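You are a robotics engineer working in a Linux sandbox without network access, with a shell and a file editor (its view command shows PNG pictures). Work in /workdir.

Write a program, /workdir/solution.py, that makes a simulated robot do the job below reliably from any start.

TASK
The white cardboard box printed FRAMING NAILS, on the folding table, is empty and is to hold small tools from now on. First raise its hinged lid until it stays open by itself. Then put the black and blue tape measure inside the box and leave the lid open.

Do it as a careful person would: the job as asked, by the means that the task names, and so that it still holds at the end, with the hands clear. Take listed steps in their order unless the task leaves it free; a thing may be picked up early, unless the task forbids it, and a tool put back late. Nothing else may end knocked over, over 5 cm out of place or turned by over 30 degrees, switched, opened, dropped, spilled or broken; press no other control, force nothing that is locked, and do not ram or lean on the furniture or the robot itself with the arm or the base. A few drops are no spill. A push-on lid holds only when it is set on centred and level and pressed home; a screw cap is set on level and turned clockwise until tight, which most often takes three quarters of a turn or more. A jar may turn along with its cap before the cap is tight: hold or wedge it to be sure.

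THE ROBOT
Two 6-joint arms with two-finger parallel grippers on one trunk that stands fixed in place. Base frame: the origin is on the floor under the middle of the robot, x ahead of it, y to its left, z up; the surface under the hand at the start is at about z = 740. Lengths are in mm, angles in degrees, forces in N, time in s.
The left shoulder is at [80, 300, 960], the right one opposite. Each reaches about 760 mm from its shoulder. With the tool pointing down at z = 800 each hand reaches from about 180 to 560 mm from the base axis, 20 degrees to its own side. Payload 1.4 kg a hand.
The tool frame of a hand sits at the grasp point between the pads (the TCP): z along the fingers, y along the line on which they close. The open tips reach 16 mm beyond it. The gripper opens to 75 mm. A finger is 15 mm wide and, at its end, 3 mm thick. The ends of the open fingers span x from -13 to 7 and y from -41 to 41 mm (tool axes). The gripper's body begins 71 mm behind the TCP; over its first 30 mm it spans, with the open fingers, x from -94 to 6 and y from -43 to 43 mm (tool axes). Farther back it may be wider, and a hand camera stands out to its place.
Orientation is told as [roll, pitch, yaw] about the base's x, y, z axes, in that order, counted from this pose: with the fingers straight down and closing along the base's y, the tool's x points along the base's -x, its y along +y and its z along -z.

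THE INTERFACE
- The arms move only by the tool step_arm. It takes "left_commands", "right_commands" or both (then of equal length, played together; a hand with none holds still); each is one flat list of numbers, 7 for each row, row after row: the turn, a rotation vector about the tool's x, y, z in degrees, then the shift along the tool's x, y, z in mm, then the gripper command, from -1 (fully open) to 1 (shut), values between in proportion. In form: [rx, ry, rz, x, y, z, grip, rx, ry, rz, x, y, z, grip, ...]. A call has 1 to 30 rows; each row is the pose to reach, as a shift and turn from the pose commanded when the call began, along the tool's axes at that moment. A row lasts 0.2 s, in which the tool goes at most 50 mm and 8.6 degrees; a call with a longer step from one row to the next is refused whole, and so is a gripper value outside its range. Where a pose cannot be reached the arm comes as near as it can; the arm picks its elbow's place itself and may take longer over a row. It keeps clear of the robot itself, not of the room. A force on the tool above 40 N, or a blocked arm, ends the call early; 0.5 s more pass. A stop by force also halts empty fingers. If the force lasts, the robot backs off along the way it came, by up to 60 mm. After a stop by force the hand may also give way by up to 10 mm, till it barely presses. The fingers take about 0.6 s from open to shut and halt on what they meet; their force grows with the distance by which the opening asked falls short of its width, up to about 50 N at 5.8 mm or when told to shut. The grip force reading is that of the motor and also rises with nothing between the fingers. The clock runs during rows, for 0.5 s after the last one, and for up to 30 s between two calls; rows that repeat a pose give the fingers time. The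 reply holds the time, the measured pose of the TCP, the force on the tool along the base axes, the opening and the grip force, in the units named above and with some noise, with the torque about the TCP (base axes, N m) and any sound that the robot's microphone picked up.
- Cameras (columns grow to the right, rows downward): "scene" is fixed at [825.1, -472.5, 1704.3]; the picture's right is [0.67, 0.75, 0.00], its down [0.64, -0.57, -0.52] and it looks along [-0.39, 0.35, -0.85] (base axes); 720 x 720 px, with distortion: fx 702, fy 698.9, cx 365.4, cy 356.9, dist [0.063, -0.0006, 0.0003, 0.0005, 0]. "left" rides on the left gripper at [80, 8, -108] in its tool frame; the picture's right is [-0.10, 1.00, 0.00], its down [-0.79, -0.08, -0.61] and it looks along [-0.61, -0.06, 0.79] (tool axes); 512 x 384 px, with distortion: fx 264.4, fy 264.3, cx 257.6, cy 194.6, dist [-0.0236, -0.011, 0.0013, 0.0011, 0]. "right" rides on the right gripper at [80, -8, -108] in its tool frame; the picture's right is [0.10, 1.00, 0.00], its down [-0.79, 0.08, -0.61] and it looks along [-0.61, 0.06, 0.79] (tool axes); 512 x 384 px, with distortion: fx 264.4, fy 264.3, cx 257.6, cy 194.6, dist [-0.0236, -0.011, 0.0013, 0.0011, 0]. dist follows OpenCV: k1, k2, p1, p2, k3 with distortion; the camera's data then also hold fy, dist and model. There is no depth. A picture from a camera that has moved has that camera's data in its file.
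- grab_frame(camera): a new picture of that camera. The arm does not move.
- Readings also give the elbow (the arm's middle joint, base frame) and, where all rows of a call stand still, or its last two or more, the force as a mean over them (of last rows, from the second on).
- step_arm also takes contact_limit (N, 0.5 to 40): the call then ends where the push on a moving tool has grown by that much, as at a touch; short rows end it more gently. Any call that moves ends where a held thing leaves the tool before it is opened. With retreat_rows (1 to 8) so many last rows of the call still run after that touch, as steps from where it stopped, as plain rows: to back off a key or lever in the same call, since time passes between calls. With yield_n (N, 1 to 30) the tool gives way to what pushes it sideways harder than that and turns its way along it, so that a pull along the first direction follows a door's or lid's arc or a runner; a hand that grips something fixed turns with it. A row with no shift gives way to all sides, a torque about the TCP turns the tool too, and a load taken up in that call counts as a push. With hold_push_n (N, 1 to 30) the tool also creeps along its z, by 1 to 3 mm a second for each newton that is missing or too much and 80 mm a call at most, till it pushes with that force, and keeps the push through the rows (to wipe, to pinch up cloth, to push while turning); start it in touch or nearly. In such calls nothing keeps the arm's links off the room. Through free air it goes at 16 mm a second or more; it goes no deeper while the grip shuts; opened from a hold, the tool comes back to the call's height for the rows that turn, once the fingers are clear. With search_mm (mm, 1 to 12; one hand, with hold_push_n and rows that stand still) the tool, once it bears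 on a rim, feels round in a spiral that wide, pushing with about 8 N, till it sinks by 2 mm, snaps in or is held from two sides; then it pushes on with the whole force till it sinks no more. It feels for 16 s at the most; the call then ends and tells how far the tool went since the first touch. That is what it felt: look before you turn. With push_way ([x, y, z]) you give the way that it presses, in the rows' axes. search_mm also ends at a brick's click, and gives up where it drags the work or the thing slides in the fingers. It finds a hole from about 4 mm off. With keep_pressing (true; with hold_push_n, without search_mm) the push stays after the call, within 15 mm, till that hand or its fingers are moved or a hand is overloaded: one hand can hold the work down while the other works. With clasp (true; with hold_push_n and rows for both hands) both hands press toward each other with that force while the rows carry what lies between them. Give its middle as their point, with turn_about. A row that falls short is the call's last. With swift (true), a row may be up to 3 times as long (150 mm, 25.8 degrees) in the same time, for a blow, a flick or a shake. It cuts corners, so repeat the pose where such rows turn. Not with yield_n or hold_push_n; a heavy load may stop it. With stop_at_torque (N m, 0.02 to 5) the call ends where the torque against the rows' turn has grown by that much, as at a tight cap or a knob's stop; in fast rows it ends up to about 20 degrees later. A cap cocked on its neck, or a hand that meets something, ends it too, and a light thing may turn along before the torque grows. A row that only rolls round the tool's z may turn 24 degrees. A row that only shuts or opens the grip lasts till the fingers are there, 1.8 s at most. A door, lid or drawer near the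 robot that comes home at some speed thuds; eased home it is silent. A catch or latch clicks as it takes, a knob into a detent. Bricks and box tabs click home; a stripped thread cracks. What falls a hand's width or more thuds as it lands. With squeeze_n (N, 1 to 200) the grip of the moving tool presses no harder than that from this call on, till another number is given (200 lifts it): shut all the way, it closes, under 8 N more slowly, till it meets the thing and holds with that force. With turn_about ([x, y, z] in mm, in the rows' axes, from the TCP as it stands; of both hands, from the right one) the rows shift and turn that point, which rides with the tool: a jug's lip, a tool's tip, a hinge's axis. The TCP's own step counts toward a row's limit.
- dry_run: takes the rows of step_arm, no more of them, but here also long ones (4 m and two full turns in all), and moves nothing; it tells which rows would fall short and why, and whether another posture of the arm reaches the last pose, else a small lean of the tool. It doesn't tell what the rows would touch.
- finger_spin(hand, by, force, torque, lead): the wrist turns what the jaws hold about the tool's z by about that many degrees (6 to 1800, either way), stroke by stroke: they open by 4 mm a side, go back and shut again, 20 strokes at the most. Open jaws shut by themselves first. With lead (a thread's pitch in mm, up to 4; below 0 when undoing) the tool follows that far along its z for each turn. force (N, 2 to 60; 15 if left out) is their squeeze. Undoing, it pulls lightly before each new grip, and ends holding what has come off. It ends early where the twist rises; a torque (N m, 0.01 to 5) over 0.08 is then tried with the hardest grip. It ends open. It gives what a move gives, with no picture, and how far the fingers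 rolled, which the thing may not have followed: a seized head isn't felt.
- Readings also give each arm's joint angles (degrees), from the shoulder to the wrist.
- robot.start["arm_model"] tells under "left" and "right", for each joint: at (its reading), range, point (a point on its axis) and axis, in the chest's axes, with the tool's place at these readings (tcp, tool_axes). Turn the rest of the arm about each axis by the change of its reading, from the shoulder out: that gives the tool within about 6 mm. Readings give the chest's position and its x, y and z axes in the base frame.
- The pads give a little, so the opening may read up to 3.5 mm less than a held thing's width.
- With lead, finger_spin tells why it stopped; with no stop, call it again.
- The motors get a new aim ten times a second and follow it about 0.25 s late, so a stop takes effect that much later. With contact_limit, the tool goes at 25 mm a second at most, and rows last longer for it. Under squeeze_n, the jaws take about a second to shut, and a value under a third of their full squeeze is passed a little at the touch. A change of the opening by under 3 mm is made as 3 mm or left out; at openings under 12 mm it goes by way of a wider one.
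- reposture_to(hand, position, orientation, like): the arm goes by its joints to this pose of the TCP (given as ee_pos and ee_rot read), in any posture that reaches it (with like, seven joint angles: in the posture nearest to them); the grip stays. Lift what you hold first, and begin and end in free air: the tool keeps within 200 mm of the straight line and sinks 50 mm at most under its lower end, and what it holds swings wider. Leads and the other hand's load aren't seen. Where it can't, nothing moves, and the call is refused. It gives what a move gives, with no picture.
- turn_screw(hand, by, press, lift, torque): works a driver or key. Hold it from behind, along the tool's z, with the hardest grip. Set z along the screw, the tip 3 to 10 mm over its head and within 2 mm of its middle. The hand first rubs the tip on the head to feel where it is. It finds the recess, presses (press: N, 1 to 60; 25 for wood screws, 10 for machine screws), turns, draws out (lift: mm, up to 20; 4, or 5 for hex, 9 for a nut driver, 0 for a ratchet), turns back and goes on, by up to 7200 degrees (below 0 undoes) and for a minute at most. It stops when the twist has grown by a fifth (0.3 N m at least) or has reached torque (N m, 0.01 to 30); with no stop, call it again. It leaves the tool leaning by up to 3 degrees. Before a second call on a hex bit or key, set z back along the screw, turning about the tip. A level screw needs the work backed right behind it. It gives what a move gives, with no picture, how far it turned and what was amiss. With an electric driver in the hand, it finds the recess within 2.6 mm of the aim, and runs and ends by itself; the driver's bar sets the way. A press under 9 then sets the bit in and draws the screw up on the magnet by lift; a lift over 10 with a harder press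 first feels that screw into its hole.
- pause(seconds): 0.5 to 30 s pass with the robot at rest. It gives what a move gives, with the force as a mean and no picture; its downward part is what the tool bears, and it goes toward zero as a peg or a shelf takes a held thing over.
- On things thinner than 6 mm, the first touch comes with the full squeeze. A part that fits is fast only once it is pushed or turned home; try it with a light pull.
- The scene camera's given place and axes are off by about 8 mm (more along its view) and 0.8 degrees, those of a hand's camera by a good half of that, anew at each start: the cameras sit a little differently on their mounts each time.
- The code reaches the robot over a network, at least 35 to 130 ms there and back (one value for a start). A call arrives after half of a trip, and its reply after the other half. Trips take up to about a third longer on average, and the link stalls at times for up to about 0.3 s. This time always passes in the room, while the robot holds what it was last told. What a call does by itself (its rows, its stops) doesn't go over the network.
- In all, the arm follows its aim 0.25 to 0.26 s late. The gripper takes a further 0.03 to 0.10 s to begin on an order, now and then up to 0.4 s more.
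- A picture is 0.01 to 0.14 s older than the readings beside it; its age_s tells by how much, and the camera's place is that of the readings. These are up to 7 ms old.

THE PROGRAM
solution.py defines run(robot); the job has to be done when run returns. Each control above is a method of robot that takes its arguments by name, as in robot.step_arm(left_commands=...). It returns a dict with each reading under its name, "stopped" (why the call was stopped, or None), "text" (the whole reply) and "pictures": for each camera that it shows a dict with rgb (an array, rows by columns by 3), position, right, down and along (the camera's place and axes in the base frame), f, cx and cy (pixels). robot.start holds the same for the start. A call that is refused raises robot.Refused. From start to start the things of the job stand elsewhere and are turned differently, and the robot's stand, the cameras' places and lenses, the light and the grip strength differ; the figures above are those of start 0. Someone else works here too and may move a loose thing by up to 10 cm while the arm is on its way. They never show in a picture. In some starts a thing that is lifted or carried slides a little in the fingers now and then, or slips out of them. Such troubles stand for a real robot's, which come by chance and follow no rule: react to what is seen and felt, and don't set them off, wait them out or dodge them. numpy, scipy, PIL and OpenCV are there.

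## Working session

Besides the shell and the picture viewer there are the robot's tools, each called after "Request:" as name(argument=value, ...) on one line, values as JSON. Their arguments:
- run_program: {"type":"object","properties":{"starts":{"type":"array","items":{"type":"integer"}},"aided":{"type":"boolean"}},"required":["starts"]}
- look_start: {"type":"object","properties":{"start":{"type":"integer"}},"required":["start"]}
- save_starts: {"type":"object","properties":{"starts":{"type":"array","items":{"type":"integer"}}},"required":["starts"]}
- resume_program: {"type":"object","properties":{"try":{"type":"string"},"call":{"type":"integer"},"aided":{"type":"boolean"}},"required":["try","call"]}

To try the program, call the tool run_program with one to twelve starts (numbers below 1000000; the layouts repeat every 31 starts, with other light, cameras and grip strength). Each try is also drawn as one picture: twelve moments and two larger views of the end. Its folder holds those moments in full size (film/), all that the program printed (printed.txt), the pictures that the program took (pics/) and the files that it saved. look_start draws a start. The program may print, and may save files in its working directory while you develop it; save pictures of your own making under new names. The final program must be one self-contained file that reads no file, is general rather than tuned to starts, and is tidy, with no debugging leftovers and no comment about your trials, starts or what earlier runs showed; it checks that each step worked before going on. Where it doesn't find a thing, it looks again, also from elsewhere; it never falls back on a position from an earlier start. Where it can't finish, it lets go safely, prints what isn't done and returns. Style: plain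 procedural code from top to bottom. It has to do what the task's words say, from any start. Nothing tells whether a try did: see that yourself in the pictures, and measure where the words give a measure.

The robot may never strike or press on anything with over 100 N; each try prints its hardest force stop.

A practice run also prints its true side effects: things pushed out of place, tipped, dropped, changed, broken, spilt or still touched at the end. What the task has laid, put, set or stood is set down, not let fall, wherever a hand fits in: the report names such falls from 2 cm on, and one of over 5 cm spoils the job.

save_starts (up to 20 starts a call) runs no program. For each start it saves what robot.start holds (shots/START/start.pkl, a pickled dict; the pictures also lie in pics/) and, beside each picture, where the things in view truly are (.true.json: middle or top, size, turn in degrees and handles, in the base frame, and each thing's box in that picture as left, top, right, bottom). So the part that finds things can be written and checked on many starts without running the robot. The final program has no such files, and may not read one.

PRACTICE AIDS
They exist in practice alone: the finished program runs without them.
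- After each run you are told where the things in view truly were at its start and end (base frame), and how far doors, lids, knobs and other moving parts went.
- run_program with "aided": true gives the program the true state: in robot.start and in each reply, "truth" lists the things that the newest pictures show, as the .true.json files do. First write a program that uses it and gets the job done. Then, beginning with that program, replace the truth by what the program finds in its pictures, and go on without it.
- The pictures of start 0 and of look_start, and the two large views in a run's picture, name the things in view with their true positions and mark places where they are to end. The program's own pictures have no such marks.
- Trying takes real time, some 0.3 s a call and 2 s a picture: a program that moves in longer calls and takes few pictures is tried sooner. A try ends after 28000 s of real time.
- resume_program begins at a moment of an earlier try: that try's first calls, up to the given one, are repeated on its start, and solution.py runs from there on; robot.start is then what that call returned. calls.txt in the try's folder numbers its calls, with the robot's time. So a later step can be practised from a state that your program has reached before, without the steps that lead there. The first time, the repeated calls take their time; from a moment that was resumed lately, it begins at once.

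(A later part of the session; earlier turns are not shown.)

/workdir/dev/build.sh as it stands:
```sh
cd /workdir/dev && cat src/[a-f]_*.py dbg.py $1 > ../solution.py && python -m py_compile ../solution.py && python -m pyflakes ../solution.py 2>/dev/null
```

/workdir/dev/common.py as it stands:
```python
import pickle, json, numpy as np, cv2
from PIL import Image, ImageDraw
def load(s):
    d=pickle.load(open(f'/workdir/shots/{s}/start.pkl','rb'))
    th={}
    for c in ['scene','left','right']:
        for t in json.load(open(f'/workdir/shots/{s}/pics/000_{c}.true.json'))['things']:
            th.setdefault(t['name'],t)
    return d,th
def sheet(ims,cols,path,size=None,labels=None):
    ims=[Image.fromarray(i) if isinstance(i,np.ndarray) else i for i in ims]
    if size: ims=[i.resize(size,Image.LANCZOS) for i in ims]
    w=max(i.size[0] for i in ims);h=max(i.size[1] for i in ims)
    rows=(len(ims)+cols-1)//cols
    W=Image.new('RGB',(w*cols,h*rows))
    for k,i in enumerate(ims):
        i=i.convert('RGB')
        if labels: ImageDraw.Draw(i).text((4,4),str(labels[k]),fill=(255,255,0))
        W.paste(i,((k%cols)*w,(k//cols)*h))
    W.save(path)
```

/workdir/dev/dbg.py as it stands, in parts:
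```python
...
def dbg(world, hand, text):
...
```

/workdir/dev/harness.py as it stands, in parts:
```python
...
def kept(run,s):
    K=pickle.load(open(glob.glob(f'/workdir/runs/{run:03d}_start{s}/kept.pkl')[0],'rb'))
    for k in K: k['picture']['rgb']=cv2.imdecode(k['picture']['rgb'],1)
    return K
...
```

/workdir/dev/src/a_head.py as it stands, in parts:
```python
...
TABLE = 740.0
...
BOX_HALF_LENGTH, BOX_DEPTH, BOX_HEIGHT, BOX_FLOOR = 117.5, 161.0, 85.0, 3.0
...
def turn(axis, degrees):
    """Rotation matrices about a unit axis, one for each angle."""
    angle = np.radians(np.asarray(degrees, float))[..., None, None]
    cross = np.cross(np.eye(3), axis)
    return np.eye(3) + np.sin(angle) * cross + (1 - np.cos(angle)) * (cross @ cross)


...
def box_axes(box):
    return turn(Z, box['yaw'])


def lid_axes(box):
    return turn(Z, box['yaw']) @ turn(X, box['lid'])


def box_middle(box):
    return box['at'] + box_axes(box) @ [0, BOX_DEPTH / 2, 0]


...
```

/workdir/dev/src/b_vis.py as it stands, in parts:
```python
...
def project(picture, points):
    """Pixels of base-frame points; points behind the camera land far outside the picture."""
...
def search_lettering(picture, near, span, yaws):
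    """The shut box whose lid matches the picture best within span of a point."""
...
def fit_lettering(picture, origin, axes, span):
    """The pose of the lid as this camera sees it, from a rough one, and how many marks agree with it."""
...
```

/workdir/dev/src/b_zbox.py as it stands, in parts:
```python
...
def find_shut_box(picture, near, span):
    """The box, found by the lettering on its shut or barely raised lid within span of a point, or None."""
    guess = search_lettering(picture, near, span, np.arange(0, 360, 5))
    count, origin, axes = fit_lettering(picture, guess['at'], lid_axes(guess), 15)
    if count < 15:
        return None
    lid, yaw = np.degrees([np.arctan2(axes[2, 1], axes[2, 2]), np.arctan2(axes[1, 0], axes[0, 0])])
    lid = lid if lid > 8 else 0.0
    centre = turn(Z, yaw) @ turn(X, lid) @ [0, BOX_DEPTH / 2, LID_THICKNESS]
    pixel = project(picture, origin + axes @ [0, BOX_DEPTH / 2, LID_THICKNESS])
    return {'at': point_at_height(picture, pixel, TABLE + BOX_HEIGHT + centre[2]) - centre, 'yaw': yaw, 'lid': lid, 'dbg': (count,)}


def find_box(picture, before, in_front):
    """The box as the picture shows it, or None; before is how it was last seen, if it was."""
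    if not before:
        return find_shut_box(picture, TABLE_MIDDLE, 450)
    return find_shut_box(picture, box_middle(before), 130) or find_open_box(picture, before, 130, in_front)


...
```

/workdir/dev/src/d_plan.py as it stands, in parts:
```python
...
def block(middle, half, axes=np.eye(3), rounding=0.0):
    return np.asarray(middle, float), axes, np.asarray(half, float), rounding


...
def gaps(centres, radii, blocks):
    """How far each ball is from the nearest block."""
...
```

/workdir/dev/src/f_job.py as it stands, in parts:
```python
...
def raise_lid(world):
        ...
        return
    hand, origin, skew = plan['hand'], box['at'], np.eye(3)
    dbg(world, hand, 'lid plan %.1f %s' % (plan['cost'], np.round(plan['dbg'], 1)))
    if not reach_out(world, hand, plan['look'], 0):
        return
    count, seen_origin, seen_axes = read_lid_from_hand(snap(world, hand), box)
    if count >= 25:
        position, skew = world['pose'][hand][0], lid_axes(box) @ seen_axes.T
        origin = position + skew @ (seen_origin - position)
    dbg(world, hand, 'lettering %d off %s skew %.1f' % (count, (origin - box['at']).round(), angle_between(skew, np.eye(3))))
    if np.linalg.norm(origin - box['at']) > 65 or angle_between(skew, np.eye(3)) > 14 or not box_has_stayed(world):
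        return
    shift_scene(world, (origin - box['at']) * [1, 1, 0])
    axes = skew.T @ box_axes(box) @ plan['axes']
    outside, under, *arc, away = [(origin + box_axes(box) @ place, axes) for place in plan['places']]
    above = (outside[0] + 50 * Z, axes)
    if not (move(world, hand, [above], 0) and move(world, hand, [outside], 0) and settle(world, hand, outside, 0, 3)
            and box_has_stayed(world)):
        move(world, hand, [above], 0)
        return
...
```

Request:
run_program(starts=[44,72,75,81,79,87,109,115,67,82,85,83], aided=true)

```text
start 44: the program ran to its end; ended at 147 s after 71 calls; force stops 0; side effects: none; picture: runs/016_start44/film.png
truly, at the start (base frame, mm): framing nail box lid middle [474.0, -105.0, 826.0], turned to -0.0 degrees (shut 0.0, open 125.0); tape measure middle [343.0, 59.0, 773.0], turned -104.0 degrees; hammer middle [565.0, 170.0, 756.0], turned 94.0 degrees; framing nail box middle [474.0, -103.0, 782.0], turned 3.0 degrees; battery charger middle [375.0, 520.0, 779.0], turned 98.0 degrees; blue water beaker middle [675.0, 190.0, 870.0], turned 90.0 degrees; battery pack middle [539.0, 553.0, 766.0], turned 110.0 degrees; black tool case lid middle [618.0, -605.0, 933.0], turned to -0.0 degrees (shut 0.0, open 115.0); black tool case middle [615.0, -605.0, 832.0], turned 87.0 degrees; ear defenders middle [690.0, 500.0, 781.0], turned 170.0 degrees
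truly, at the end (base frame, mm): framing nail box lid middle [466.0, 20.0, 896.0], turned to 118.8 degrees (shut 0.0, open 125.0); tape measure middle [448.0, -114.0, 776.0], turned 102.0 degrees; framing nail box inside top [474.0, -100.0, 743.0], turned 4.0 degrees; black tool case lid middle [618.0, -605.0, 933.0], turned to -0.0 degrees (shut 0.0, open 115.0); black tool case middle [615.0, -605.0, 832.0], turned 87.0 degrees
truly, parts that move: framing nail box lid turns from 0 (shut) to 125 (open) degrees: -0 at the start, -0 to 118.8 on the way, 118.8 at the end; black tool case lid turns from 0 (shut) to 115 (open) degrees: -0 at the start, -0 to -0 on the way, -0 at the end
The lid is open and the tape measure is in the box.

start 72: the program ran to its end; ended at 101 s after 49 calls; force stops 0; side effects: none; picture: runs/016_start72/film.png
truly, at the start (base frame, mm): framing nail box lid middle [549.0, -123.0, 826.0], turned to -0.0 degrees (shut 0.0, open 125.0); tape measure middle [296.0, 138.0, 773.0], turned -53.0 degrees; hammer middle [515.0, 220.0, 756.0], turned 94.0 degrees; blue water beaker middle [625.0, 240.0, 870.0], turned 90.0 degrees; framing nail box middle [548.0, -122.0, 782.0], turned 32.0 degrees; battery charger middle [325.0, 570.0, 779.0], turned 98.0 degrees; black tool case lid middle [568.0, -555.0, 933.0], turned to -0.0 degrees (shut 0.0, open 115.0); black tool case middle [565.0, -555.0, 832.0], turned 87.0 degrees; battery pack middle [489.0, 603.0, 766.0], turned 110.0 degrees; ear defenders middle [640.0, 550.0, 781.0], turned 170.0 degrees; spirit level middle [700.0, -550.0, 854.0], turned 91.0 degrees; level rest block middle [700.0, -555.0, 784.0], turned 91.0 degrees
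truly, at the end (base frame, mm): framing nail box lid middle [482.0, -12.0, 895.0], turned to 119.7 degrees (shut 0.0, open 125.0); tape measure middle [518.0, -130.0, 776.0], turned -150.0 degrees; framing nail box inside top [547.0, -115.0, 743.0], turned 32.0 degrees; battery charger middle [325.0, 570.0, 779.0], turned 98.0 degrees; black tool case lid middle [568.0, -555.0, 933.0], turned to -0.0 degrees (shut 0.0, open 115.0); black tool case middle [565.0, -555.0, 832.0], turned 87.0 degrees; battery pack middle [489.0, 603.0, 766.0], turned 110.0 degrees
truly, parts that move: framing nail box lid turns from 0 (shut) to 125 (open) degrees: -0 at the start, -0 to 119.7 on the way, 119.7 at the end; black tool case lid turns from 0 (shut) to 115 (open) degrees: -0 at the start, -0 to -0 on the way, -0 at the end; short lag screw tub lid turns from 0 (shut) to 115 (open) degrees: -0 at the start, -0 to -0 on the way, -0 at the end; long lag screw tub lid turns from 0 (shut) to 115 (open) degrees: -0 at the start, -0 to -0 on the way, -0 at the end
The lid is open and the tape measure is in the box.

start 75: the program ran to its end; ended at 138 s after 69 calls; force stops 0; side effects: none; picture: runs/016_start75/film.png
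truly, at the start (base frame, mm): framing nail box lid middle [474.0, -105.0, 826.0], turned to -0.0 degrees (shut 0.0, open 125.0); tape measure middle [343.0, 59.0, 773.0], turned -104.0 degrees; hammer middle [565.0, 170.0, 756.0], turned 94.0 degrees; framing nail box middle [474.0, -103.0, 782.0], turned 3.0 degrees; battery charger middle [375.0, 520.0, 779.0], turned 98.0 degrees; blue water beaker middle [675.0, 190.0, 870.0], turned 90.0 degrees; battery pack middle [539.0, 553.0, 766.0], turned 110.0 degrees; black tool case lid middle [618.0, -605.0, 933.0], turned to -0.0 degrees (shut 0.0, open 115.0); black tool case middle [615.0, -605.0, 832.0], turned 87.0 degrees; ear defenders middle [690.0, 500.0, 781.0], turned 170.0 degrees
truly, at the end (base frame, mm): framing nail box lid middle [466.0, 21.0, 895.0], turned to 120.3 degrees (shut 0.0, open 125.0); tape measure middle [433.0, -106.0, 776.0], turned -29.0 degrees; framing nail box inside top [474.0, -101.0, 743.0], turned 3.0 degrees; black tool case lid middle [618.0, -605.0, 933.0], turned to -0.0 degrees (shut 0.0, open 115.0); black tool case middle [615.0, -605.0, 832.0], turned 87.0 degrees
truly, parts that move: framing nail box lid turns from 0 (shut) to 125 (open) degrees: -0 at the start, -0 to 120.3 on the way, 120.3 at the end; black tool case lid turns from 0 (shut) to 115 (open) degrees: -0 at the start, -0 to -0 on the way, -0 at the end
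The lid is open and the tape measure is in the box.

start 81: the program ran to its end; ended at 138 s after 70 calls; force stops 0; side effects: none; picture: runs/016_start81/film.png
truly, at the start (base frame, mm): framing nail box lid middle [426.0, -101.0, 826.0], turned to -0.0 degrees (shut 0.0, open 125.0); tape measure middle [438.0, 155.0, 773.0], turned 29.0 degrees; hammer middle [565.0, 220.0, 756.0], turned 94.0 degrees; framing nail box middle [427.0, -100.0, 782.0], turned -22.0 degrees; blue water beaker middle [675.0, 240.0, 870.0], turned 90.0 degrees; battery charger middle [375.0, 570.0, 779.0], turned 98.0 degrees; black tool case lid middle [618.0, -555.0, 933.0], turned to -0.0 degrees (shut 0.0, open 115.0); black tool case middle [615.0, -555.0, 832.0], turned 87.0 degrees; battery pack middle [539.0, 603.0, 766.0], turned 110.0 degrees; ear defenders middle [690.0, 550.0, 781.0], turned 170.0 degrees; level rest block middle [750.0, -555.0, 784.0], turned 91.0 degrees
truly, at the end (base frame, mm): framing nail box lid middle [474.0, 14.0, 895.0], turned to 120.2 degrees (shut 0.0, open 125.0); tape measure middle [415.0, -77.0, 776.0], turned -105.0 degrees; framing nail box inside top [427.0, -99.0, 743.0], turned -22.0 degrees; black tool case lid middle [618.0, -555.0, 933.0], turned to -0.0 degrees (shut 0.0, open 115.0); black tool case middle [615.0, -555.0, 832.0], turned 87.0 degrees
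truly, parts that move: framing nail box lid turns from 0 (shut) to 125 (open) degrees: -0 at the start, -0 to 120.2 on the way, 120.2 at the end; black tool case lid turns from 0 (shut) to 115 (open) degrees: -0 at the start, -0 to -0 on the way, -0 at the end; short lag screw tub lid turns from 0 (shut) to 115 (open) degrees: -0 at the start, -0 to -0 on the way, -0 at the end; long lag screw tub lid turns from 0 (shut) to 115 (open) degrees: -0 at the start, -0 to -0 on the way, -0 at the end
The lid is open and the tape measure is in the box.

start 79: the program ran to its end; ended at 152 s after 78 calls; force stops 0; side effects: none; picture: runs/016_start79/film.png
truly, at the start (base frame, mm): framing nail box lid middle [465.0, -186.0, 826.0], turned to -0.0 degrees (shut 0.0, open 125.0); tape measure middle [439.0, 174.0, 773.0], turned -97.0 degrees; framing nail box middle [465.0, -184.0, 782.0], turned 13.0 degrees; hammer middle [565.0, 170.0, 756.0], turned 94.0 degrees; battery charger middle [375.0, 520.0, 779.0], turned 98.0 degrees; blue water beaker middle [675.0, 190.0, 870.0], turned 90.0 degrees; battery pack middle [539.0, 553.0, 766.0], turned 110.0 degrees; black tool case lid middle [618.0, -605.0, 933.0], turned to -0.0 degrees (shut 0.0, open 115.0); black tool case middle [615.0, -605.0, 832.0], turned 87.0 degrees; ear defenders middle [690.0, 500.0, 781.0], turned 170.0 degrees
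truly, at the end (base frame, mm): framing nail box lid middle [437.0, -62.0, 894.0], turned to 121.4 degrees (shut 0.0, open 125.0); tape measure middle [450.0, -176.0, 776.0], turned 107.0 degrees; framing nail box inside top [467.0, -182.0, 743.0], turned 14.0 degrees; battery charger middle [375.0, 520.0, 779.0], turned 98.0 degrees; black tool case lid middle [618.0, -605.0, 933.0], turned to -0.0 degrees (shut 0.0, open 115.0)
truly, parts that move: framing nail box lid turns from 0 (shut) to 125 (open) degrees: -0 at the start, -0 to 121.4 on the way, 121.4 at the end; black tool case lid turns from 0 (shut) to 115 (open) degrees: -0 at the start, -0 to -0 on the way, -0 at the end
The lid is open and the tape measure is in the box.

start 87: the program ran to its end; ended at 121 s after 56 calls; force stops 0; side effects: none; picture: runs/016_start87/film.png
truly, at the start (base frame, mm): framing nail box lid middle [503.0, -184.0, 826.0], turned to -0.0 degrees (shut 0.0, open 125.0); tape measure middle [305.0, 9.0, 773.0], turned 22.0 degrees; framing nail box middle [503.0, -182.0, 782.0], turned -15.0 degrees; hammer middle [565.0, 170.0, 756.0], turned 94.0 degrees; battery charger middle [375.0, 520.0, 779.0], turned 98.0 degrees; blue water beaker middle [675.0, 190.0, 870.0], turned 90.0 degrees; battery pack middle [539.0, 553.0, 766.0], turned 110.0 degrees; black tool case lid middle [618.0, -605.0, 933.0], turned to -0.0 degrees (shut 0.0, open 115.0); black tool case middle [615.0, -605.0, 832.0], turned 87.0 degrees; ear defenders middle [690.0, 500.0, 781.0], turned 170.0 degrees
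truly, at the end (base frame, mm): framing nail box lid middle [536.0, -64.0, 895.0], turned to 119.5 degrees (shut 0.0, open 125.0); tape measure middle [486.0, -181.0, 776.0], turned -16.0 degrees; framing nail box inside top [504.0, -181.0, 743.0], turned -15.0 degrees; battery charger middle [375.0, 520.0, 779.0], turned 98.0 degrees; black tool case lid middle [618.0, -605.0, 933.0], turned to -0.0 degrees (shut 0.0, open 115.0); battery pack middle [539.0, 553.0, 766.0], turned 110.0 degrees
truly, parts that move: framing nail box lid turns from 0 (shut) to 125 (open) degrees: -0 at the start, -0 to 119.5 on the way, 119.5 at the end; black tool case lid turns from 0 (shut) to 115 (open) degrees: -0 at the start, -0 to -0 on the way, -0 at the end; short lag screw tub lid turns from 0 (shut) to 115 (open) degrees: -0 at the start, -0 to -0 on the way, -0 at the end; long lag screw tub lid turns from 0 (shut) to 115 (open) degrees: -0 at the start, -0 to -0 on the way, -0 at the end
The lid is open and the tape measure is in the box.

start 109: the program ran to its end; ended at 88 s after 47 calls; force stops 0; side effects: none; picture: runs/016_start109/film.png
truly, at the start (base frame, mm): framing nail box lid middle [484.0, 139.0, 826.0], turned to -0.0 degrees (shut 0.0, open 125.0); tape measure middle [224.0, 311.0, 773.0], turned 93.0 degrees; framing nail box middle [484.0, 138.0, 782.0], turned -165.0 degrees; blue water beaker middle [343.0, 612.0, 870.0], turned 135.0 degrees; two-inch lag screw middle [659.0, 529.0, 831.0], turned 47.0 degrees; two-inch lag screw middle [621.0, 571.0, 831.0], turned 49.0 degrees; three-inch lag screw middle [620.0, 548.0, 750.0], turned 141.0 degrees; hammer middle [279.0, 520.0, 756.0], turned 139.0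 degrees; short lag screw tub middle [651.0, 573.0, 856.0], turned 132.0 degrees; two-inch lag screw middle [649.0, 565.0, 831.0], turned -136.0 degrees; short lag screw tub lid middle [654.0, 576.0, 897.0], turned to -0.0 degrees (shut 0.0, open 115.0); long lag screw tub lid middle [653.0, 576.0, 816.0], turned to -0.0 degrees (shut 0.0, open 115.0); three-inch lag screw middle [648.0, 560.0, 750.0], turned -37.0 degrees; long lag screw tub middle [651.0, 573.0, 775.0], turned 139.0 degrees; three-inch lag screw middle [661.0, 591.0, 750.0], turned -20.0 degrees; contractor bag box middle [774.0, 484.0, 800.0], turned 135.0 degrees
truly, at the end (base frame, mm): framing nail box lid middle [517.0, 19.0, 895.0], turned to 119.6 degrees (shut 0.0, open 125.0); tape measure middle [493.0, 126.0, 776.0], turned -74.0 degrees; framing nail box inside top [485.0, 137.0, 743.0], turned -165.0 degrees; blue water beaker middle [343.0, 612.0, 870.0], turned 135.0 degrees; hammer middle [279.0, 520.0, 756.0], turned 139.0 degrees; two-inch lag screw middle [621.0, 571.0, 831.0], turned 49.0 degrees
truly, parts that move: framing nail box lid turns from 0 (shut) to 125 (open) degrees: -0 at the start, -0 to 119.6 on the way, 119.6 at the end; short lag screw tub lid turns from 0 (shut) to 115 (open) degrees: -0 at the start, -0 to -0 on the way, -0 at the end; long lag screw tub lid turns from 0 (shut) to 115 (open) degrees: -0 at the start, -0 to -0 on the way, -0 at the end; black tool case lid turns from 0 (shut) to 115 (open) degrees: -0 at the start, -0 to -0 on the way, -0 at the end
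The lid is open and the tape measure is in the box.

start 115: the program ran to its end; ended at 82 s after 42 calls; force stops 0; side effects: none; picture: runs/016_start115/film.png
truly, at the start (base frame, mm): framing nail box lid middle [482.0, 149.0, 826.0], turned to -0.0 degrees (shut 0.0, open 125.0); tape measure middle [232.0, 232.0, 773.0], turned 72.0 degrees; framing nail box middle [482.0, 147.0, 782.0], turned 172.0 degrees; blue water beaker middle [378.0, 576.0, 870.0], turned 135.0 degrees; hammer middle [315.0, 484.0, 756.0], turned 139.0 degrees; two-inch lag screw middle [656.0, 536.0, 831.0], turned 49.0 degrees; two-inch lag screw middle [694.0, 494.0, 831.0], turned 47.0 degrees; three-inch lag screw middle [655.0, 513.0, 750.0], turned 141.0 degrees; short lag screw tub middle [686.0, 537.0, 856.0], turned 132.0 degrees; two-inch lag screw middle [684.0, 530.0, 831.0], turned -136.0 degrees; short lag screw tub lid middle [689.0, 540.0, 897.0], turned to -0.0 degrees (shut 0.0, open 115.0); long lag screw tub lid middle [689.0, 541.0, 816.0], turned to -0.0 degrees (shut 0.0, open 115.0); three-inch lag screw middle [683.0, 524.0, 750.0], turned -37.0 degrees; long lag screw tub middle [686.0, 537.0, 775.0], turned 139.0 degrees; three-inch lag screw middle [696.0, 555.0, 750.0], turned -20.0 degrees; contractor bag box middle [810.0, 449.0, 800.0], turned 135.0 degrees
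truly, at the end (base frame, mm): framing nail box lid middle [465.0, 27.0, 897.0], turned to 117.8 degrees (shut 0.0, open 125.0); tape measure middle [480.0, 147.0, 776.0], turned -16.0 degrees; blue water beaker middle [378.0, 576.0, 870.0], turned 135.0 degrees; hammer middle [315.0, 484.0, 756.0], turned 139.0 degrees; battery charger middle [-67.0, 598.0, 779.0], turned 143.0 degrees; battery pack middle [26.0, 737.0, 766.0], turned 155.0 degrees
truly, parts that move: framing nail box lid turns from 0 (shut) to 125 (open) degrees: -0 at the start, -0 to 117.8 on the way, 117.8 at the end; short lag screw tub lid turns from 0 (shut) to 115 (open) degrees: -0 at the start, -0 to -0 on the way, -0 at the end; long lag screw tub lid turns from 0 (shut) to 115 (open) degrees: -0 at the start, -0 to -0 on the way, -0 at the end
The lid is open and the tape measure is in the box.

start 67: the program ran to its end; ended at 113 s after 58 calls; force stops 0; side effects: none; picture: runs/016_start67/film.png
truly, at the start (base frame, mm): framing nail box lid middle [373.0, -247.0, 826.0], turned to -0.0 degrees (shut 0.0, open 125.0); tape measure middle [448.0, 91.0, 773.0], turned -37.0 degrees; framing nail box middle [374.0, -246.0, 782.0], turned -24.0 degrees; battery charger middle [375.0, 470.0, 779.0], turned 98.0 degrees; hammer middle [565.0, 120.0, 756.0], turned 94.0 degrees; battery pack middle [539.0, 503.0, 766.0], turned 110.0 degrees; blue water beaker middle [675.0, 140.0, 870.0], turned 90.0 degrees; ear defenders middle [690.0, 450.0, 781.0], turned 170.0 degrees; black tool case lid middle [618.0, -655.0, 933.0], turned to -0.0 degrees (shut 0.0, open 115.0); black tool case middle [615.0, -655.0, 832.0], turned 87.0 degrees
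truly, at the end (base frame, mm): framing nail box lid middle [385.0, -131.0, 891.0], turned to 124.7 degrees (shut 0.0, open 125.0); tape measure middle [356.0, -243.0, 776.0], turned 72.0 degrees; battery charger middle [375.0, 470.0, 779.0], turned 98.0 degrees; framing nail box middle [355.0, -255.0, 782.0], turned -13.0 degrees; battery pack middle [539.0, 503.0, 766.0], turned 110.0 degrees; black tool case lid middle [618.0, -655.0, 933.0], turned to -0.0 degrees (shut 0.0, open 115.0)
truly, parts that move: framing nail box lid turns from 0 (shut) to 125 (open) degrees: -0 at the start, -0 to 124.7 on the way, 124.7 at the end; black tool case lid turns from 0 (shut) to 115 (open) degrees: -0 at the start, -0 to -0 on the way, -0 at the end; short lag screw tub lid turns from 0 (shut) to 115 (open) degrees: -0 at the start, -0 to -0 on the way, -0 at the end
The lid is open and the tape measure is in the box.

start 82: the program ran to its end; ended at 92 s after 44 calls; force stops 0; side effects: none; picture: runs/016_start82/film.png
truly, at the start (base frame, mm): framing nail box lid middle [537.0, -201.0, 826.0], turned to -0.0 degrees (shut 0.0, open 125.0); tape measure middle [455.0, 136.0, 773.0], turned 70.0 degrees; framing nail box middle [537.0, -199.0, 782.0], turned 0.0 degrees; hammer middle [565.0, 170.0, 756.0], turned 94.0 degrees; battery charger middle [375.0, 520.0, 779.0], turned 98.0 degrees; blue water beaker middle [675.0, 190.0, 870.0], turned 90.0 degrees; battery pack middle [539.0, 553.0, 766.0], turned 110.0 degrees; black tool case middle [615.0, -605.0, 832.0], turned 87.0 degrees; ear defenders middle [690.0, 500.0, 781.0], turned 170.0 degrees
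truly, at the end (base frame, mm): framing nail box lid middle [539.0, -75.0, 895.0], turned to 119.3 degrees (shut 0.0, open 125.0); tape measure middle [517.0, -199.0, 776.0], turned 87.0 degrees; framing nail box inside top [541.0, -196.0, 743.0], turned 1.0 degrees; battery charger middle [375.0, 520.0, 779.0], turned 98.0 degrees; black tool case lid middle [618.0, -605.0, 933.0], turned to -0.0 degrees (shut 0.0, open 115.0); battery pack middle [539.0, 553.0, 766.0], turned 110.0 degrees
truly, parts that move: framing nail box lid turns from 0 (shut) to 125 (open) degrees: -0 at the start, -0 to 119.3 on the way, 119.3 at the end; black tool case lid turns from 0 (shut) to 115 (open) degrees: -0 at the start, -0 to -0 on the way, -0 at the end; short lag screw tub lid turns from 0 (shut) to 115 (open) degrees: -0 at the start, -0 to -0 on the way, -0 at the end; long lag screw tub lid turns from 0 (shut) to 115 (open) degrees: -0 at the start, -0 to -0 on the way, -0 at the end
The lid is open and the tape measure is in the box.

start 85: the program ran to its end; ended at 146 s after 83 calls; force stops 0; side effects: none; picture: runs/016_start85/film.png
truly, at the start (base frame, mm): framing nail box lid middle [585.0, -124.0, 826.0], turned to -0.0 degrees (shut 0.0, open 125.0); tape measure middle [436.0, 313.0, 773.0], turned -82.0 degrees; hammer middle [565.0, 270.0, 756.0], turned 94.0 degrees; blue water beaker middle [675.0, 290.0, 870.0], turned 90.0 degrees; framing nail box middle [584.0, -125.0, 782.0], turned 142.0 degrees; black tool case lid middle [618.0, -505.0, 933.0], turned to -0.0 degrees (shut 0.0, open 115.0); black tool case middle [615.0, -505.0, 832.0], turned 87.0 degrees; battery charger middle [375.0, 620.0, 779.0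], turned 98.0 degrees; battery pack middle [539.0, 653.0, 766.0], turned 110.0 degrees; spirit level middle [750.0, -500.0, 854.0], turned 91.0 degrees; level rest block middle [750.0, -505.0, 784.0], turned 91.0 degrees
truly, at the end (base frame, mm): framing nail box lid middle [508.0, -228.0, 894.0], turned to 120.9 degrees (shut 0.0, open 125.0); tape measure middle [556.0, -119.0, 776.0], turned 161.0 degrees; battery charger middle [375.0, 620.0, 779.0], turned 98.0 degrees; black tool case lid middle [618.0, -505.0, 933.0], turned to -0.0 degrees (shut 0.0, open 115.0); black tool case middle [615.0, -505.0, 832.0], turned 87.0 degrees
truly, parts that move: framing nail box lid turns from 0 (shut) to 125 (open) degrees: -0 at the start, -0 to 120.9 on the way, 120.9 at the end; black tool case lid turns from 0 (shut) to 115 (open) degrees: -0 at the start, -0 to -0 on the way, -0 at the end; short lag screw tub lid turns from 0 (shut) to 115 (open) degrees: -0 at the start, -0 to -0 on the way, -0 at the end; long lag screw tub lid turns from 0 (shut) to 115 (open) degrees: -0 at the start, -0 to -0 on the way, -0 at the end
The lid is open and the tape measure is in the box.

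start 83: the program ran to its end; ended at 98 s after 52 calls; force stops 0; side effects: none; picture: runs/016_start83/film.png
truly, at the start (base frame, mm): framing nail box lid middle [466.0, -124.0, 826.0], turned to -0.0 degrees (shut 0.0, open 125.0); tape measure middle [659.0, 164.0, 773.0], turned 34.0 degrees; framing nail box middle [465.0, -126.0, 782.0], turned 156.0 degrees; black tool case lid middle [363.0, -582.0, 933.0], turned to -0.0 degrees (shut 0.0, open 115.0); black tool case middle [361.0, -580.0, 832.0], turned 42.0 degrees; spirit level middle [460.0, -672.0, 854.0], turned 46.0 degrees; level rest block middle [456.0, -675.0, 784.0], turned 46.0 degrees; battery pack middle [608.0, -669.0, 790.0], turned -45.0 degrees
truly, at the end (base frame, mm): framing nail box lid middle [416.0, -239.0, 896.0], turned to 118.9 degrees (shut 0.0, open 125.0); tape measure middle [425.0, -106.0, 776.0], turned -30.0 degrees; framing nail box inside top [465.0, -129.0, 743.0], turned 156.0 degrees; black tool case lid middle [363.0, -582.0, 933.0], turned to -0.0 degrees (shut 0.0, open 115.0); black tool case middle [361.0, -580.0, 832.0], turned 42.0 degrees; lag screw case lid middle [143.0, -759.0, 1012.0], turned to -0.0 degrees (shut 0.0, open 115.0); lag screw case middle [141.0, -757.0, 963.0], turned 41.0 degrees; cordless drill chuck middle [337.0, -795.0, 950.0], turned to 0.0 degrees (shut 0.0, open 360.0); spirit level middle [460.0, -672.0, 854.0], turned 46.0 degrees; parts organiser lid middle [126.0, -790.0, 916.0], turned to -0.0 degrees (shut 0.0, open 115.0); level rest block middle [456.0, -675.0, 784.0], turned 46.0 degrees; parts organiser middle [124.0, -788.0, 825.0], turned 48.0 degrees; cordless drill middle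 [315.0, -891.0, 886.0], turned 77.0 degrees
truly, parts that move: framing nail box lid turns from 0 (shut) to 125 (open) degrees: -0 at the start, -0 to 118.9 on the way, 118.9 at the end; black tool case lid turns from 0 (shut) to 115 (open) degrees: -0 at the start, -0 to -0 on the way, -0 at the end; lag screw case lid turns from 0 (shut) to 115 (open) degrees: -0 at the start, -0 to -0 on the way, -0 at the end; cordless drill chuck turns from 0 (shut) to 360 (open) degrees: 0 at the start, 0 to 0 on the way, 0 at the end; parts organiser lid turns from 0 (shut) to 115 (open) degrees: -0 at the start, -0 to -0 on the way, -0 at the end
The lid is open and the tape measure is in the box.
```

```bash
cd /workdir/runs; grep -l "REFUSED\|NO WAY\|MISSED\|STOP\|LOST" 016_*/log.txt; for s in 67 85 44; do echo == $s; grep -v " down " 016_start$s/log.txt | cut -c1-170; done
```

```text
016_start85/log.txt
016_start87/log.txt
== 67
  0.0 box err [  3. -28.] -0 lid 0 [84] | lid -0 shift [0. 0. 0.] 0 | tape [448.0, 91.0, 773.0] -37.0 1
  0.0 tape err [  3. -16.   1.] -6 w30 score 1.28
  0.0 right lid plan 1.8 [ 0.7 14.8 40.8 43.4  0.8]
  0.0 right lettering 72 off [-5. 32.  2.] skew 1.5
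  0.0 stay err [  3. -28.] -0 lid 0 [84]
  0.0 stay err [-2.  4.] -0 lid 0 [84]
  0.0 box err [15. 45.] -0 lid 0 [50] | lid 118 shift [ 0. -2.  0.] 0
  0.0 tape err [-2. 16.  1.] -6 w30 score 1.35
  0.0 right lid plan 1.6 [ 0.4 17.4 36.3 38.2  0.8]
  0.0 right lettering 0 off [0. 0. 0.] skew 0.0
  0.0 stay err [13. 46.] -2 lid 0 [57]
  0.0 box err [1. 8.] 0 lid 126 [93. 27.] | lid 125 shift [14. 16.  0.] 11
  0.0 tape err [-2. 16.  1.] -6 w30 score 1.33
  0.0 right take 3.1 heading -43 tilt 22 lean 15 inside True
  0.0 tape err [-9.  5. 18.] -3 w30 score 0.99
  0.0 tape err [-2.  1. 10.] 1 w30 score 1.19
 76.9 right gripped 32.0 err [ 2.4 -0.5  4.5] | tape [453.0, 94.0, 776.0] -42.0 14
 79.0 right put 0.4 inside True open 32.0 | tape [441.0, 82.0, 790.0] -41.0 10
 79.0 stay err [1. 8.] 0 lid 126 [72. 21.] | tape [353.0, -243.0, 875.0] 72.0 2
100.8 right let go | tape [356.0, -243.0, 776.0] 72.0 1
100.8 tape err [ 0. -4. 11.] 3 w30 score 1.07
100.8 box err [0. 8.] 0 lid 126 [93. 28.]
100.8 end None
== 85
  0.0 box err [-6. 10.] -1 lid 0 [84] | lid -0 shift [0. 0. 0.] 0 | tape [436.0, 313.0, 773.0] -82.0 1
  0.0 tape err [3. 8. 1.] -1 w30 score 1.46
  0.0 left lid plan 4.3 [ 0.5 13.1 14.6 28.   1.3]
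  0.0 left lettering 72 off [  5. -17.  -3.] skew 3.0
  0.0 stay err [-6. 11.] -1 lid 0 [80]
  0.0 stay err [-1. -7.] -1 lid 0 [77]
  0.0 box err [ 1. -6.] -1 lid 132 [76. 19.] | lid 121 shift [ 5. -5.  0.] -1
  0.0 tape err [ 9. -9.  1.] -3 w30 score 1.43
  0.0 left take 6.2 heading -85 tilt 0 lean 0 inside False
  0.0 tape err [-4.  7.  8.] 2 w30 score 1.41
  0.0 tape err [-4. 12.  9.] 1 w30 score 1.41
 61.2 left gripped 31.6 err [-1.  -0.6 -1.7] | tape [433.0, 313.0, 774.0] -83.0 1
 64.0 left put 6.2 inside False open 31.6 | tape [427.0, 313.0, 810.0] -83.0 1
 64.0 stay err [ 1. -5.] -1 lid 131 [73. 25.] | tape [309.0, -44.0, 853.0] -121.0 4
 78.2 left let go | tape [308.0, -46.0, 773.0] -121.0 1
 78.2 tape err [ 8. 11. 14.] -2 w30 score 0.79
 78.2 box err [ 0. -6.] -0 lid 132 [77. 19.]
 78.2 tape err [ 0. -2.  1.] -7 w30 score 0.95
 78.2 right take 2.8 heading 52 tilt 22 lean 0 inside True
 78.2 tape err [-4. 15. 12.] 11 w30 score 1.26
 78.2 tape err [-1. 16. 11.] 10 w30 score 1.30
107.7 right gripped 32.0 err [1.4 2.2 1.3] | tape [307.0, -45.0, 774.0] -120.0 0
109.7 right put 2.4 inside True open 32.0 | tape [301.0, -51.0, 809.0] -120.0 2
109.7 stay err [ 0. -6.] -0 lid 130 [62.  8.] | tape [552.0, -116.0, 879.0] 160.0 4
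116.7 right STOP stopped in row 2 (right hand): the force on the tool changed by as much as was asked; the commanded pose now lies on the row's line, as far along as the 
135.3 right let go | tape [556.0, -119.0, 776.0] 161.0 1
135.3 tape err [-1.  8. 10.] 2 w30 score 1.15
135.3 box err [ 1. -5.] -1 lid 131 [79. 19.]
135.3 end None
== 44
  0.0 box err [-14.  -8.] -0 lid 0 [84] | lid -0 shift [0. 0. 0.] 0 | tape [343.0, 59.0, 773.0] -104.0 1
  0.0 tape err [-14.  -8.   1.] -1 w30 score 1.44
  0.0 left take 5.2 heading 75 tilt -15 lean 0 inside False
  0.0 tape err [-6.  5.  3.] 1 w30 score 1.04
  0.0 tape err [-3.  4.  6.] 1 w30 score 1.13
 31.2 left gripped 32.0 err [ 1.2 -0.5  0.2] | tape [340.0, 59.0, 774.0] -103.0 1
 33.1 left put 4.8 inside False open 31.7 | tape [331.0, 66.0, 809.0] -103.0 1
 33.1 stay err [-14.  -8.] -0 lid 0 [84] | tape [300.0, 186.0, 862.0] 61.0 6
 52.0 left let go | tape [317.0, 205.0, 773.0] 61.0 1
 52.0 tape err [ 0.  6. 12.] -2 w30 score 0.96
 52.0 box err [-14.  -8.] -0 lid 0 [84]
 52.0 tape err [-12.  -7.   1.] -0 w30 score 1.57
 52.0 right lid plan 1.6 [ 0.4 33.4 46.4 44.   0.9]
 52.0 right lettering 76 off [12. 14.  0.] skew 6.9
 52.0 stay err [-14.  -8.] -0 lid 0 [84]
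 52.0 stay err [-3.  6.] -0 lid 0 [84]
 52.0 box err [-1.  6.] -0 lid 120 [105.  42.] | lid 119 shift [-1. -3.  0.] 1
 52.0 tape err [-0.  7.  1.] -1 w30 score 1.61
 52.0 right take 1.2 heading 60 tilt 30 lean 0 inside True
 52.0 tape err [-4. 26. 21.] -0 w30 score 1.46
 52.0 tape err [-5. 26. 21.] 4 w30 score 1.27
111.8 right gripped 31.7 err [2.1 3.6 0.2] | tape [317.0, 205.0, 774.0] 61.0 1
114.0 right put 0.6 inside True open 31.7 | tape [311.0, 195.0, 802.0] 61.0 4
114.0 stay err [-1.  5.] -0 lid 120 [78. 41.] | tape [454.0, -114.0, 878.0] 101.0 8
133.7 right let go | tape [448.0, -114.0, 776.0] 102.0 1
133.7 tape err [ 5. 18.  8.] 4 w30 score 0.97
133.7 box err [-1.  5.] -0 lid 120 [111.  42.]
133.7 end None
```

```bash
cd /workdir/dev; cat t8.py; cat harness.py; python - <<'E'
import pickle
k=pickle.load(open('../runs/016_start67/kept.pkl','rb'))
for i,e in enumerate(k): print(i,e['camera'],e['box'] and (e['box']['at'].round(),round(e['box']['yaw']),e['box']['lid']))
E
```

```text
from harness import *
import sys
run,s=int(sys.argv[1]),int(sys.argv[2]); K=kept(run,s); idx=[int(a) for a in sys.argv[3:]]
for i,k in enumerate(K[:25]): print(i,k['camera'],k['time'],end=' | ')
ims=[]
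for i in idx:
    k=K[i]; im=k['picture']['rgb'][...,::-1].copy(); t=k['truth'].get('tape measure')
    if t: draw_tape(im,k['picture'],{'at':np.array(t['centre']),'axes':turn(Z,t['yaw'])},(0,0,255))
    ims.append(cv2.resize(im,(768,576)))
if ims:
    while len(ims)%2: ims.append(ims[0]*0)
    cv2.imwrite('z.png',np.vstack([np.hstack(ims[i:i+2]) for i in range(0,len(ims),2)]))
from common import *
import time,glob
exec(''.join(open(f).read() for f in sorted(glob.glob('/workdir/dev/src/[a-f]_*.py'))))
from lib0 import pose_of
def truebox(th,lid=0):
    l=th['framing nail box lid']; piv=np.array(l['pivot']); out=np.array(l['handles'][0])-piv; ax=l['axis']
    return {'at':piv,'yaw':np.degrees(np.arctan2(ax[1],ax[0])),'lid':lid}
def clutter(th):
    # true clutter, completed from the fixed furniture layout
    ref=load(0)[1]; extra=load(16)[1]; e21=load(21)[1]
    def T(t): 
        M=np.eye(4); M[:3,:3]=turn(Z,t['yaw']); M[:3,3]=t['centre']; return M
    allt={n:(T(t),t['size']) for n,t in ref.items() if 'size' in t}
    for src,via in ((extra,'blue water beaker'),(e21,'black tool case')):
        G=T(ref[via])@np.linalg.inv(T(src[via]))
        for n,t in src.items():
            if 'size' in t and n not in allt: allt[n]=(G@T(t),t['size'])
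    via=[n for n in ('hammer','blue water beaker','black tool case') if n in th][0]
    G=T(th[via])@np.linalg.inv(allt[via][0]); out={}
    for n,(M,sz) in allt.items():
        if n in('tape measure','framing nail box') or 'screw'==n[-5:]: continue
        M=G@M; h=np.array(sz)/2
        if n=='black tool case': M[2,3]+=15; h[2]+=15
        out[n]=block(M[:3,3],[0,0,h[2]-20],rounding=55) if 'beaker' in n else block(M[:3,3],h,M[:3,:3])
    return out
def mount(d,h):
    p,R=pose_of(d,h); pic=d['pictures'][h]
    return dict(pic,position=(pic['position']-p)@R,**{n:pic[n]@R for n in('right','down','along')})
def trueworld(s):
    d,th=load(s); t=th['tape measure']; cl=clutter(th)
    w={'box':truebox(th),'tape':{'at':np.array(t['centre']),'axes':turn(Z,t['yaw']),'ground':TABLE},'holder':None,'missed':[],'tall':[(1000,gaps(CELLS+100*Z,0,[cl['blue water beaker']]).clip(0)),(945,gaps(CELLS+100*Z,0,[cl['black tool case']]).clip(0))],'mount':{h:mount(d,h) for h in HANDS},
       'pose':{h:arm_frames(h,np.array([sw,-25,115,55,0,0.]))[:2] for h,sw in (('left',45),('right',-45))}}
    return w,cl,d,th
def kept(run,s):
    K=pickle.load(open(glob.glob(f'/workdir/runs/{run:03d}_start{s}/kept.pkl')[0],'rb'))
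    for k in K: k['picture']['rgb']=cv2.imdecode(k['picture']['rgb'],1)
    return K
def draw_tape(im,pic,t,col=(0,255,0)):
    for y in (-14.7,14.7):
        px=project(pic,t['at']+(CASE_PROFILE+[0,y,0])@t['axes'].T); cv2.polylines(im,[(px*16).round().astype(np.int32)],True,col,1,cv2.LINE_AA,4)
0 right None
1 right None
2 left None
3 left None
4 scene None
5 right (array([ 410., -201.,  825.]), 156, 0.0)
6 scene (array([ 410., -201.,  825.]), 156, 0.0)
7 scene (array([ 405., -169.,  825.]), 156, 0.0)
8 scene (array([ 405., -169.,  825.]), 156, 120.0)
9 right (array([ 423., -126.,  825.]), 155, 0.0)
10 scene (array([ 423., -126.,  825.]), 155, 0.0)
11 scene (array([ 423., -126.,  825.]), 155, 0.0)
12 right (array([ 373., -169.,  825.]), 167, np.float64(126.14550048469707))
13 right (array([ 373., -169.,  825.]), 167, np.float64(126.14550048469707))
14 scene (array([ 373., -169.,  825.]), 167, np.float64(126.14550048469707))
15 right (array([ 373., -169.,  825.]), 167, np.float64(126.14550048469707))
16 scene (array([ 373., -169.,  825.]), 167, np.float64(126.14550048469707))
```

```bash
cd /workdir/dev; cat > t16.py <<'E'
from harness import *
K=kept(16,67)
ims=[]
for i in (4,8):
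    pic=K[i]['picture']; im=pic['rgb'][...,::-1].copy()
    c=project(pic,np.array([374,-246,800.])).astype(int)
    ims.append(cv2.resize(im[c[1]-130:c[1]+130,c[0]-130:c[0]+130],(780,780),interpolation=cv2.INTER_CUBIC))
cv2.imwrite('z.png',np.hstack(ims))
pic=K[8]['picture']; b=K[8]['box']
guess = search_lettering(pic, box_middle(b), 130, np.arange(0, 360, 5))
count, origin, axes = fit_lettering(pic, guess['at'], lid_axes(guess), 15)
print(guess,count,origin,axes.round(2))
E
python t16.py
```

```text
{'at': array([ 408.48139072, -130.50960104,  825.        ]), 'yaw': 165.0, 'lid': 0.0} 50 [444.97700576 -83.50100024 895.9372938 ] [[-0.91 -0.4  -0.12]
 [ 0.42 -0.86 -0.3 ]
 [ 0.01 -0.33  0.94]]
```

View /workdir/dev/z.png

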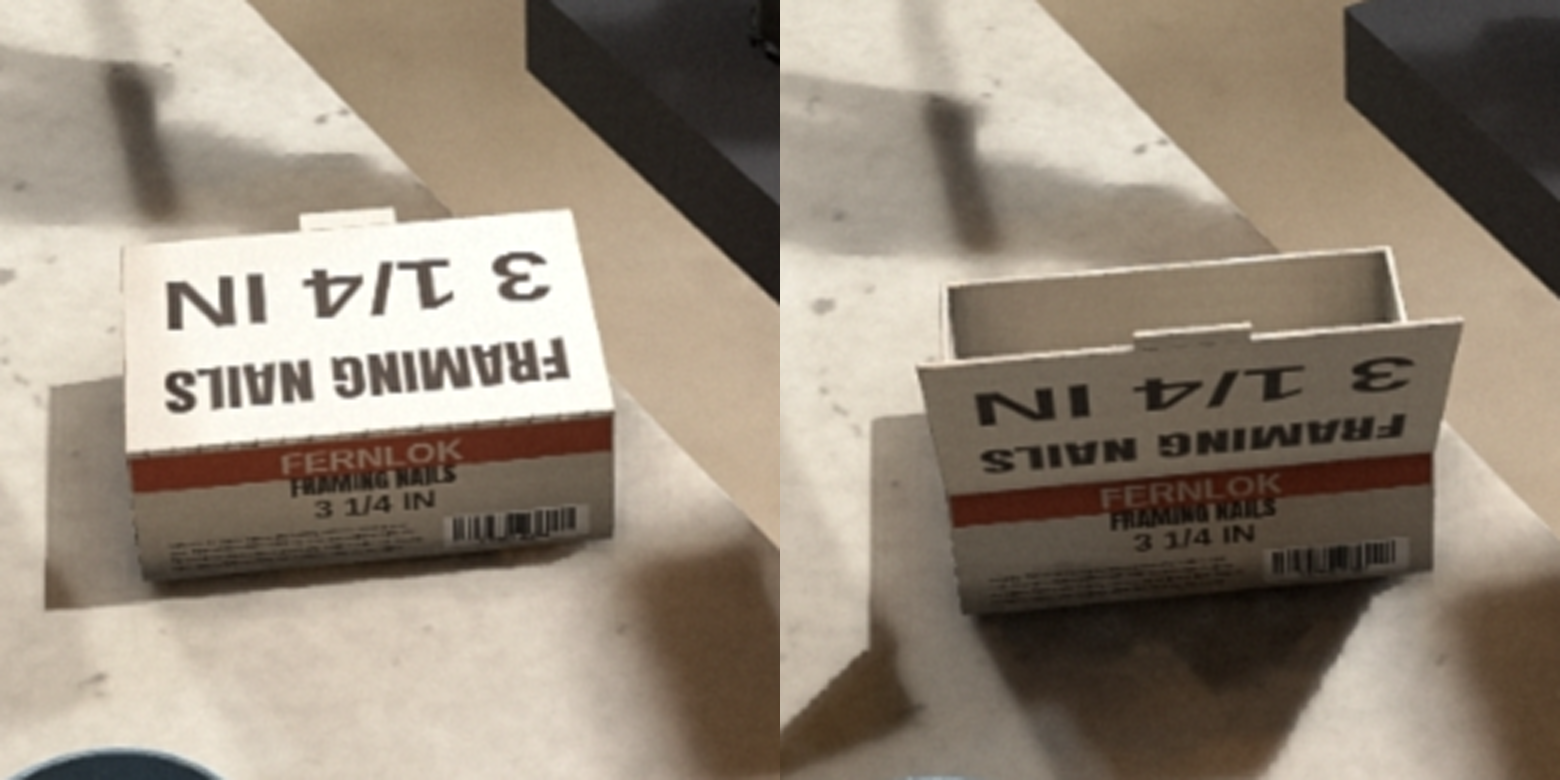

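```bash
cd /workdir/dev; grep -h lettering ../runs/01[1-6]_*/log.txt | awk '{print $4}' | sort -n | uniq -c | tr '\n' ';'; echo; cat > t17.py <<'E'
from harness import *
import re,sys
rows=[]
for f in sorted(glob.glob('/workdir/runs/01[1-6]_start*/kept.pkl')):
    run,s=map(int,re.findall(r'(\d+)_start(\d+)',f)[0]); K=kept(run,s); seen=set()
    for i,k in enumerate(K):
        l=k['truth'].get('framing nail box lid')
        if k['camera']!='scene' or not l: continue
        key=round(l['now']/10)
        if key in seen: continue
        seen.add(key)
        b={'at': np.array(l['pivot']), 'yaw': np.degrees(np.arctan2(l['axis'][1], l['axis'][0])), 'lid': l['now']}
        pic=k['picture']
        guess = search_lettering(pic, box_middle(b), 130, np.arange(0, 360, 5))
        count, origin, axes = fit_lettering(pic, guess['at'], lid_axes(guess), 15)
        mid=origin+axes@[0,80,0]
        rows.append((run,s,i,l['now'],count,np.degrees(np.arctan2(axes[2,1],axes[2,2])),np.degrees(np.arcsin(axes[2,0])),origin[2]-825,mid[2]-825))
R=np.array(rows); np.set_printoptions(suppress=True,linewidth=150)
shut=R[R[:,3]<3]; print(len(shut),'shut min',shut[:,4:].min(0).round(1),'max',shut[:,4:].max(0).round(1))
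print(R[(R[:,3]>=3)&(R[:,4]>0)].round(1)); print((R[:,3]>=3).sum())
E
python t17.py
```

```text
      1 0;      2 59;      2 61;      2 62;      1 63;      1 64;      2 65;      2 66;      3 67;      1 68;      1 69;      3 70;      4 72;      4 73;      2 74;      4 75;      5 76;      4 77;      1 79;      2 81;      1 82;      2 84;
48 shut min [ 84.   -1.   -1.1 -19.5 -19.9] max [84.   1.2  1.5 27.2 28.1]
[[ 16.   67.    8.  117.6  57.  -19.    2.8  69.4  43.4]]
49
```

```bash
cd /workdir/dev; cp -r src src_bak3; python - <<'E'
p='src/b_zbox.py'; s=open(p).read()
old="""    if count < 15:
        return None
    lid, yaw = np.degrees([np.arctan2(axes[2, 1], axes[2, 2]), np.arctan2(axes[1, 0], axes[0, 0])])
"""
new="""    lid, yaw = np.degrees([np.arctan2(axes[2, 1], axes[2, 2]), np.arctan2(axes[1, 0], axes[0, 0])])
    # An open lid seen from behind also fits as its own mirror image, which slopes down or floats over the box.
    if count < 15 or lid < -9 or abs(origin[2] - TABLE - BOX_HEIGHT) > 50:
        return None
"""
assert old in s
open(p,'w').write(s.replace(old,new))
p='src/f_job.py'; s=open(p).read()
old="""        origin = position + skew @ (seen_origin - position)
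"""
new="""        origin = position + skew @ (seen_origin - position)
    elif box['lid'] < 20:
        return
"""
assert old in s
open(p,'w').write(s.replace(old,new))
E
python - <<'E'
import cv2,numpy as np
a=np.c_[np.arange(6),np.zeros(6)].astype(np.float32)
print(cv2.estimateAffine2D(a,a,ransacReprojThreshold=3.0))
E
cat > x_moved.py <<'E'

# test: pretend that things were moved after they had been seen
def fake_shift(world, name):
    rng = np.random.default_rng(int(abs(world['eye'][0]) * 10) + len(name))
    for _ in range(50):
        shift = turn(Z, rng.uniform(0, 360)) @ [rng.uniform(50, 100), 0, 0]
        moved = dict(world, **{name: dict(world[name], at=world[name]['at'] + shift)})
        if not moved['tape'] or gaps(moved['tape']['at'], 0, [block(box_middle(moved['box']), [118, 90, 100], box_axes(moved['box']))]) > 60:
            break
    world[name] = moved[name]
    if name == 'tape':
        world['tape_seen_at'] = world['tape']['at']
    dbg(world, 'FAKE', '%s %s' % (name, shift.round()))

_raise_lid, _take_tape = raise_lid, take_tape
def raise_lid(world):
    if not world.get('faked_box'):
        world['faked_box'] = True
        fake_shift(world, 'box')
    return _raise_lid(world)
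def take_tape(world):
    if not world.get('faked_tape') and world['tape']:
        world['faked_tape'] = True
        fake_shift(world, 'tape')
    return _take_tape(world)
E
sh build.sh x_moved.py; python t16.py; python - <<'E'
from harness import *
K=kept(16,67)
for i in (8,10): print(find_box(K[i]['picture'],K[8]['box'],[]))
E
```

```text
(None, array([[0],
       [0],
       [0],
       [0],
       [0],
       [0]], dtype=uint8))
{'at': array([ 408.48139072, -130.50960104,  825.        ]), 'yaw': 165.0, 'lid': 0.0} 50 [444.97700576 -83.50100024 895.9372938 ] [[-0.91 -0.4  -0.12]
 [ 0.42 -0.86 -0.3 ]
 [ 0.01 -0.33  0.94]]
{'at': array([ 409.03888849, -160.77291663,  825.        ]), 'yaw': np.float64(155.53790081774153), 'lid': np.float64(117.85604531636656), 'dbg': (np.float64(55.038500538494645), np.float64(30.969832577767356))}
{'at': array([ 408.92032546, -161.58950907,  825.        ]), 'yaw': np.float64(155.37913423826836), 'lid': np.float64(117.96621679792912), 'dbg': (np.float64(50.22277485555079), np.float64(29.97584266658567))}
```

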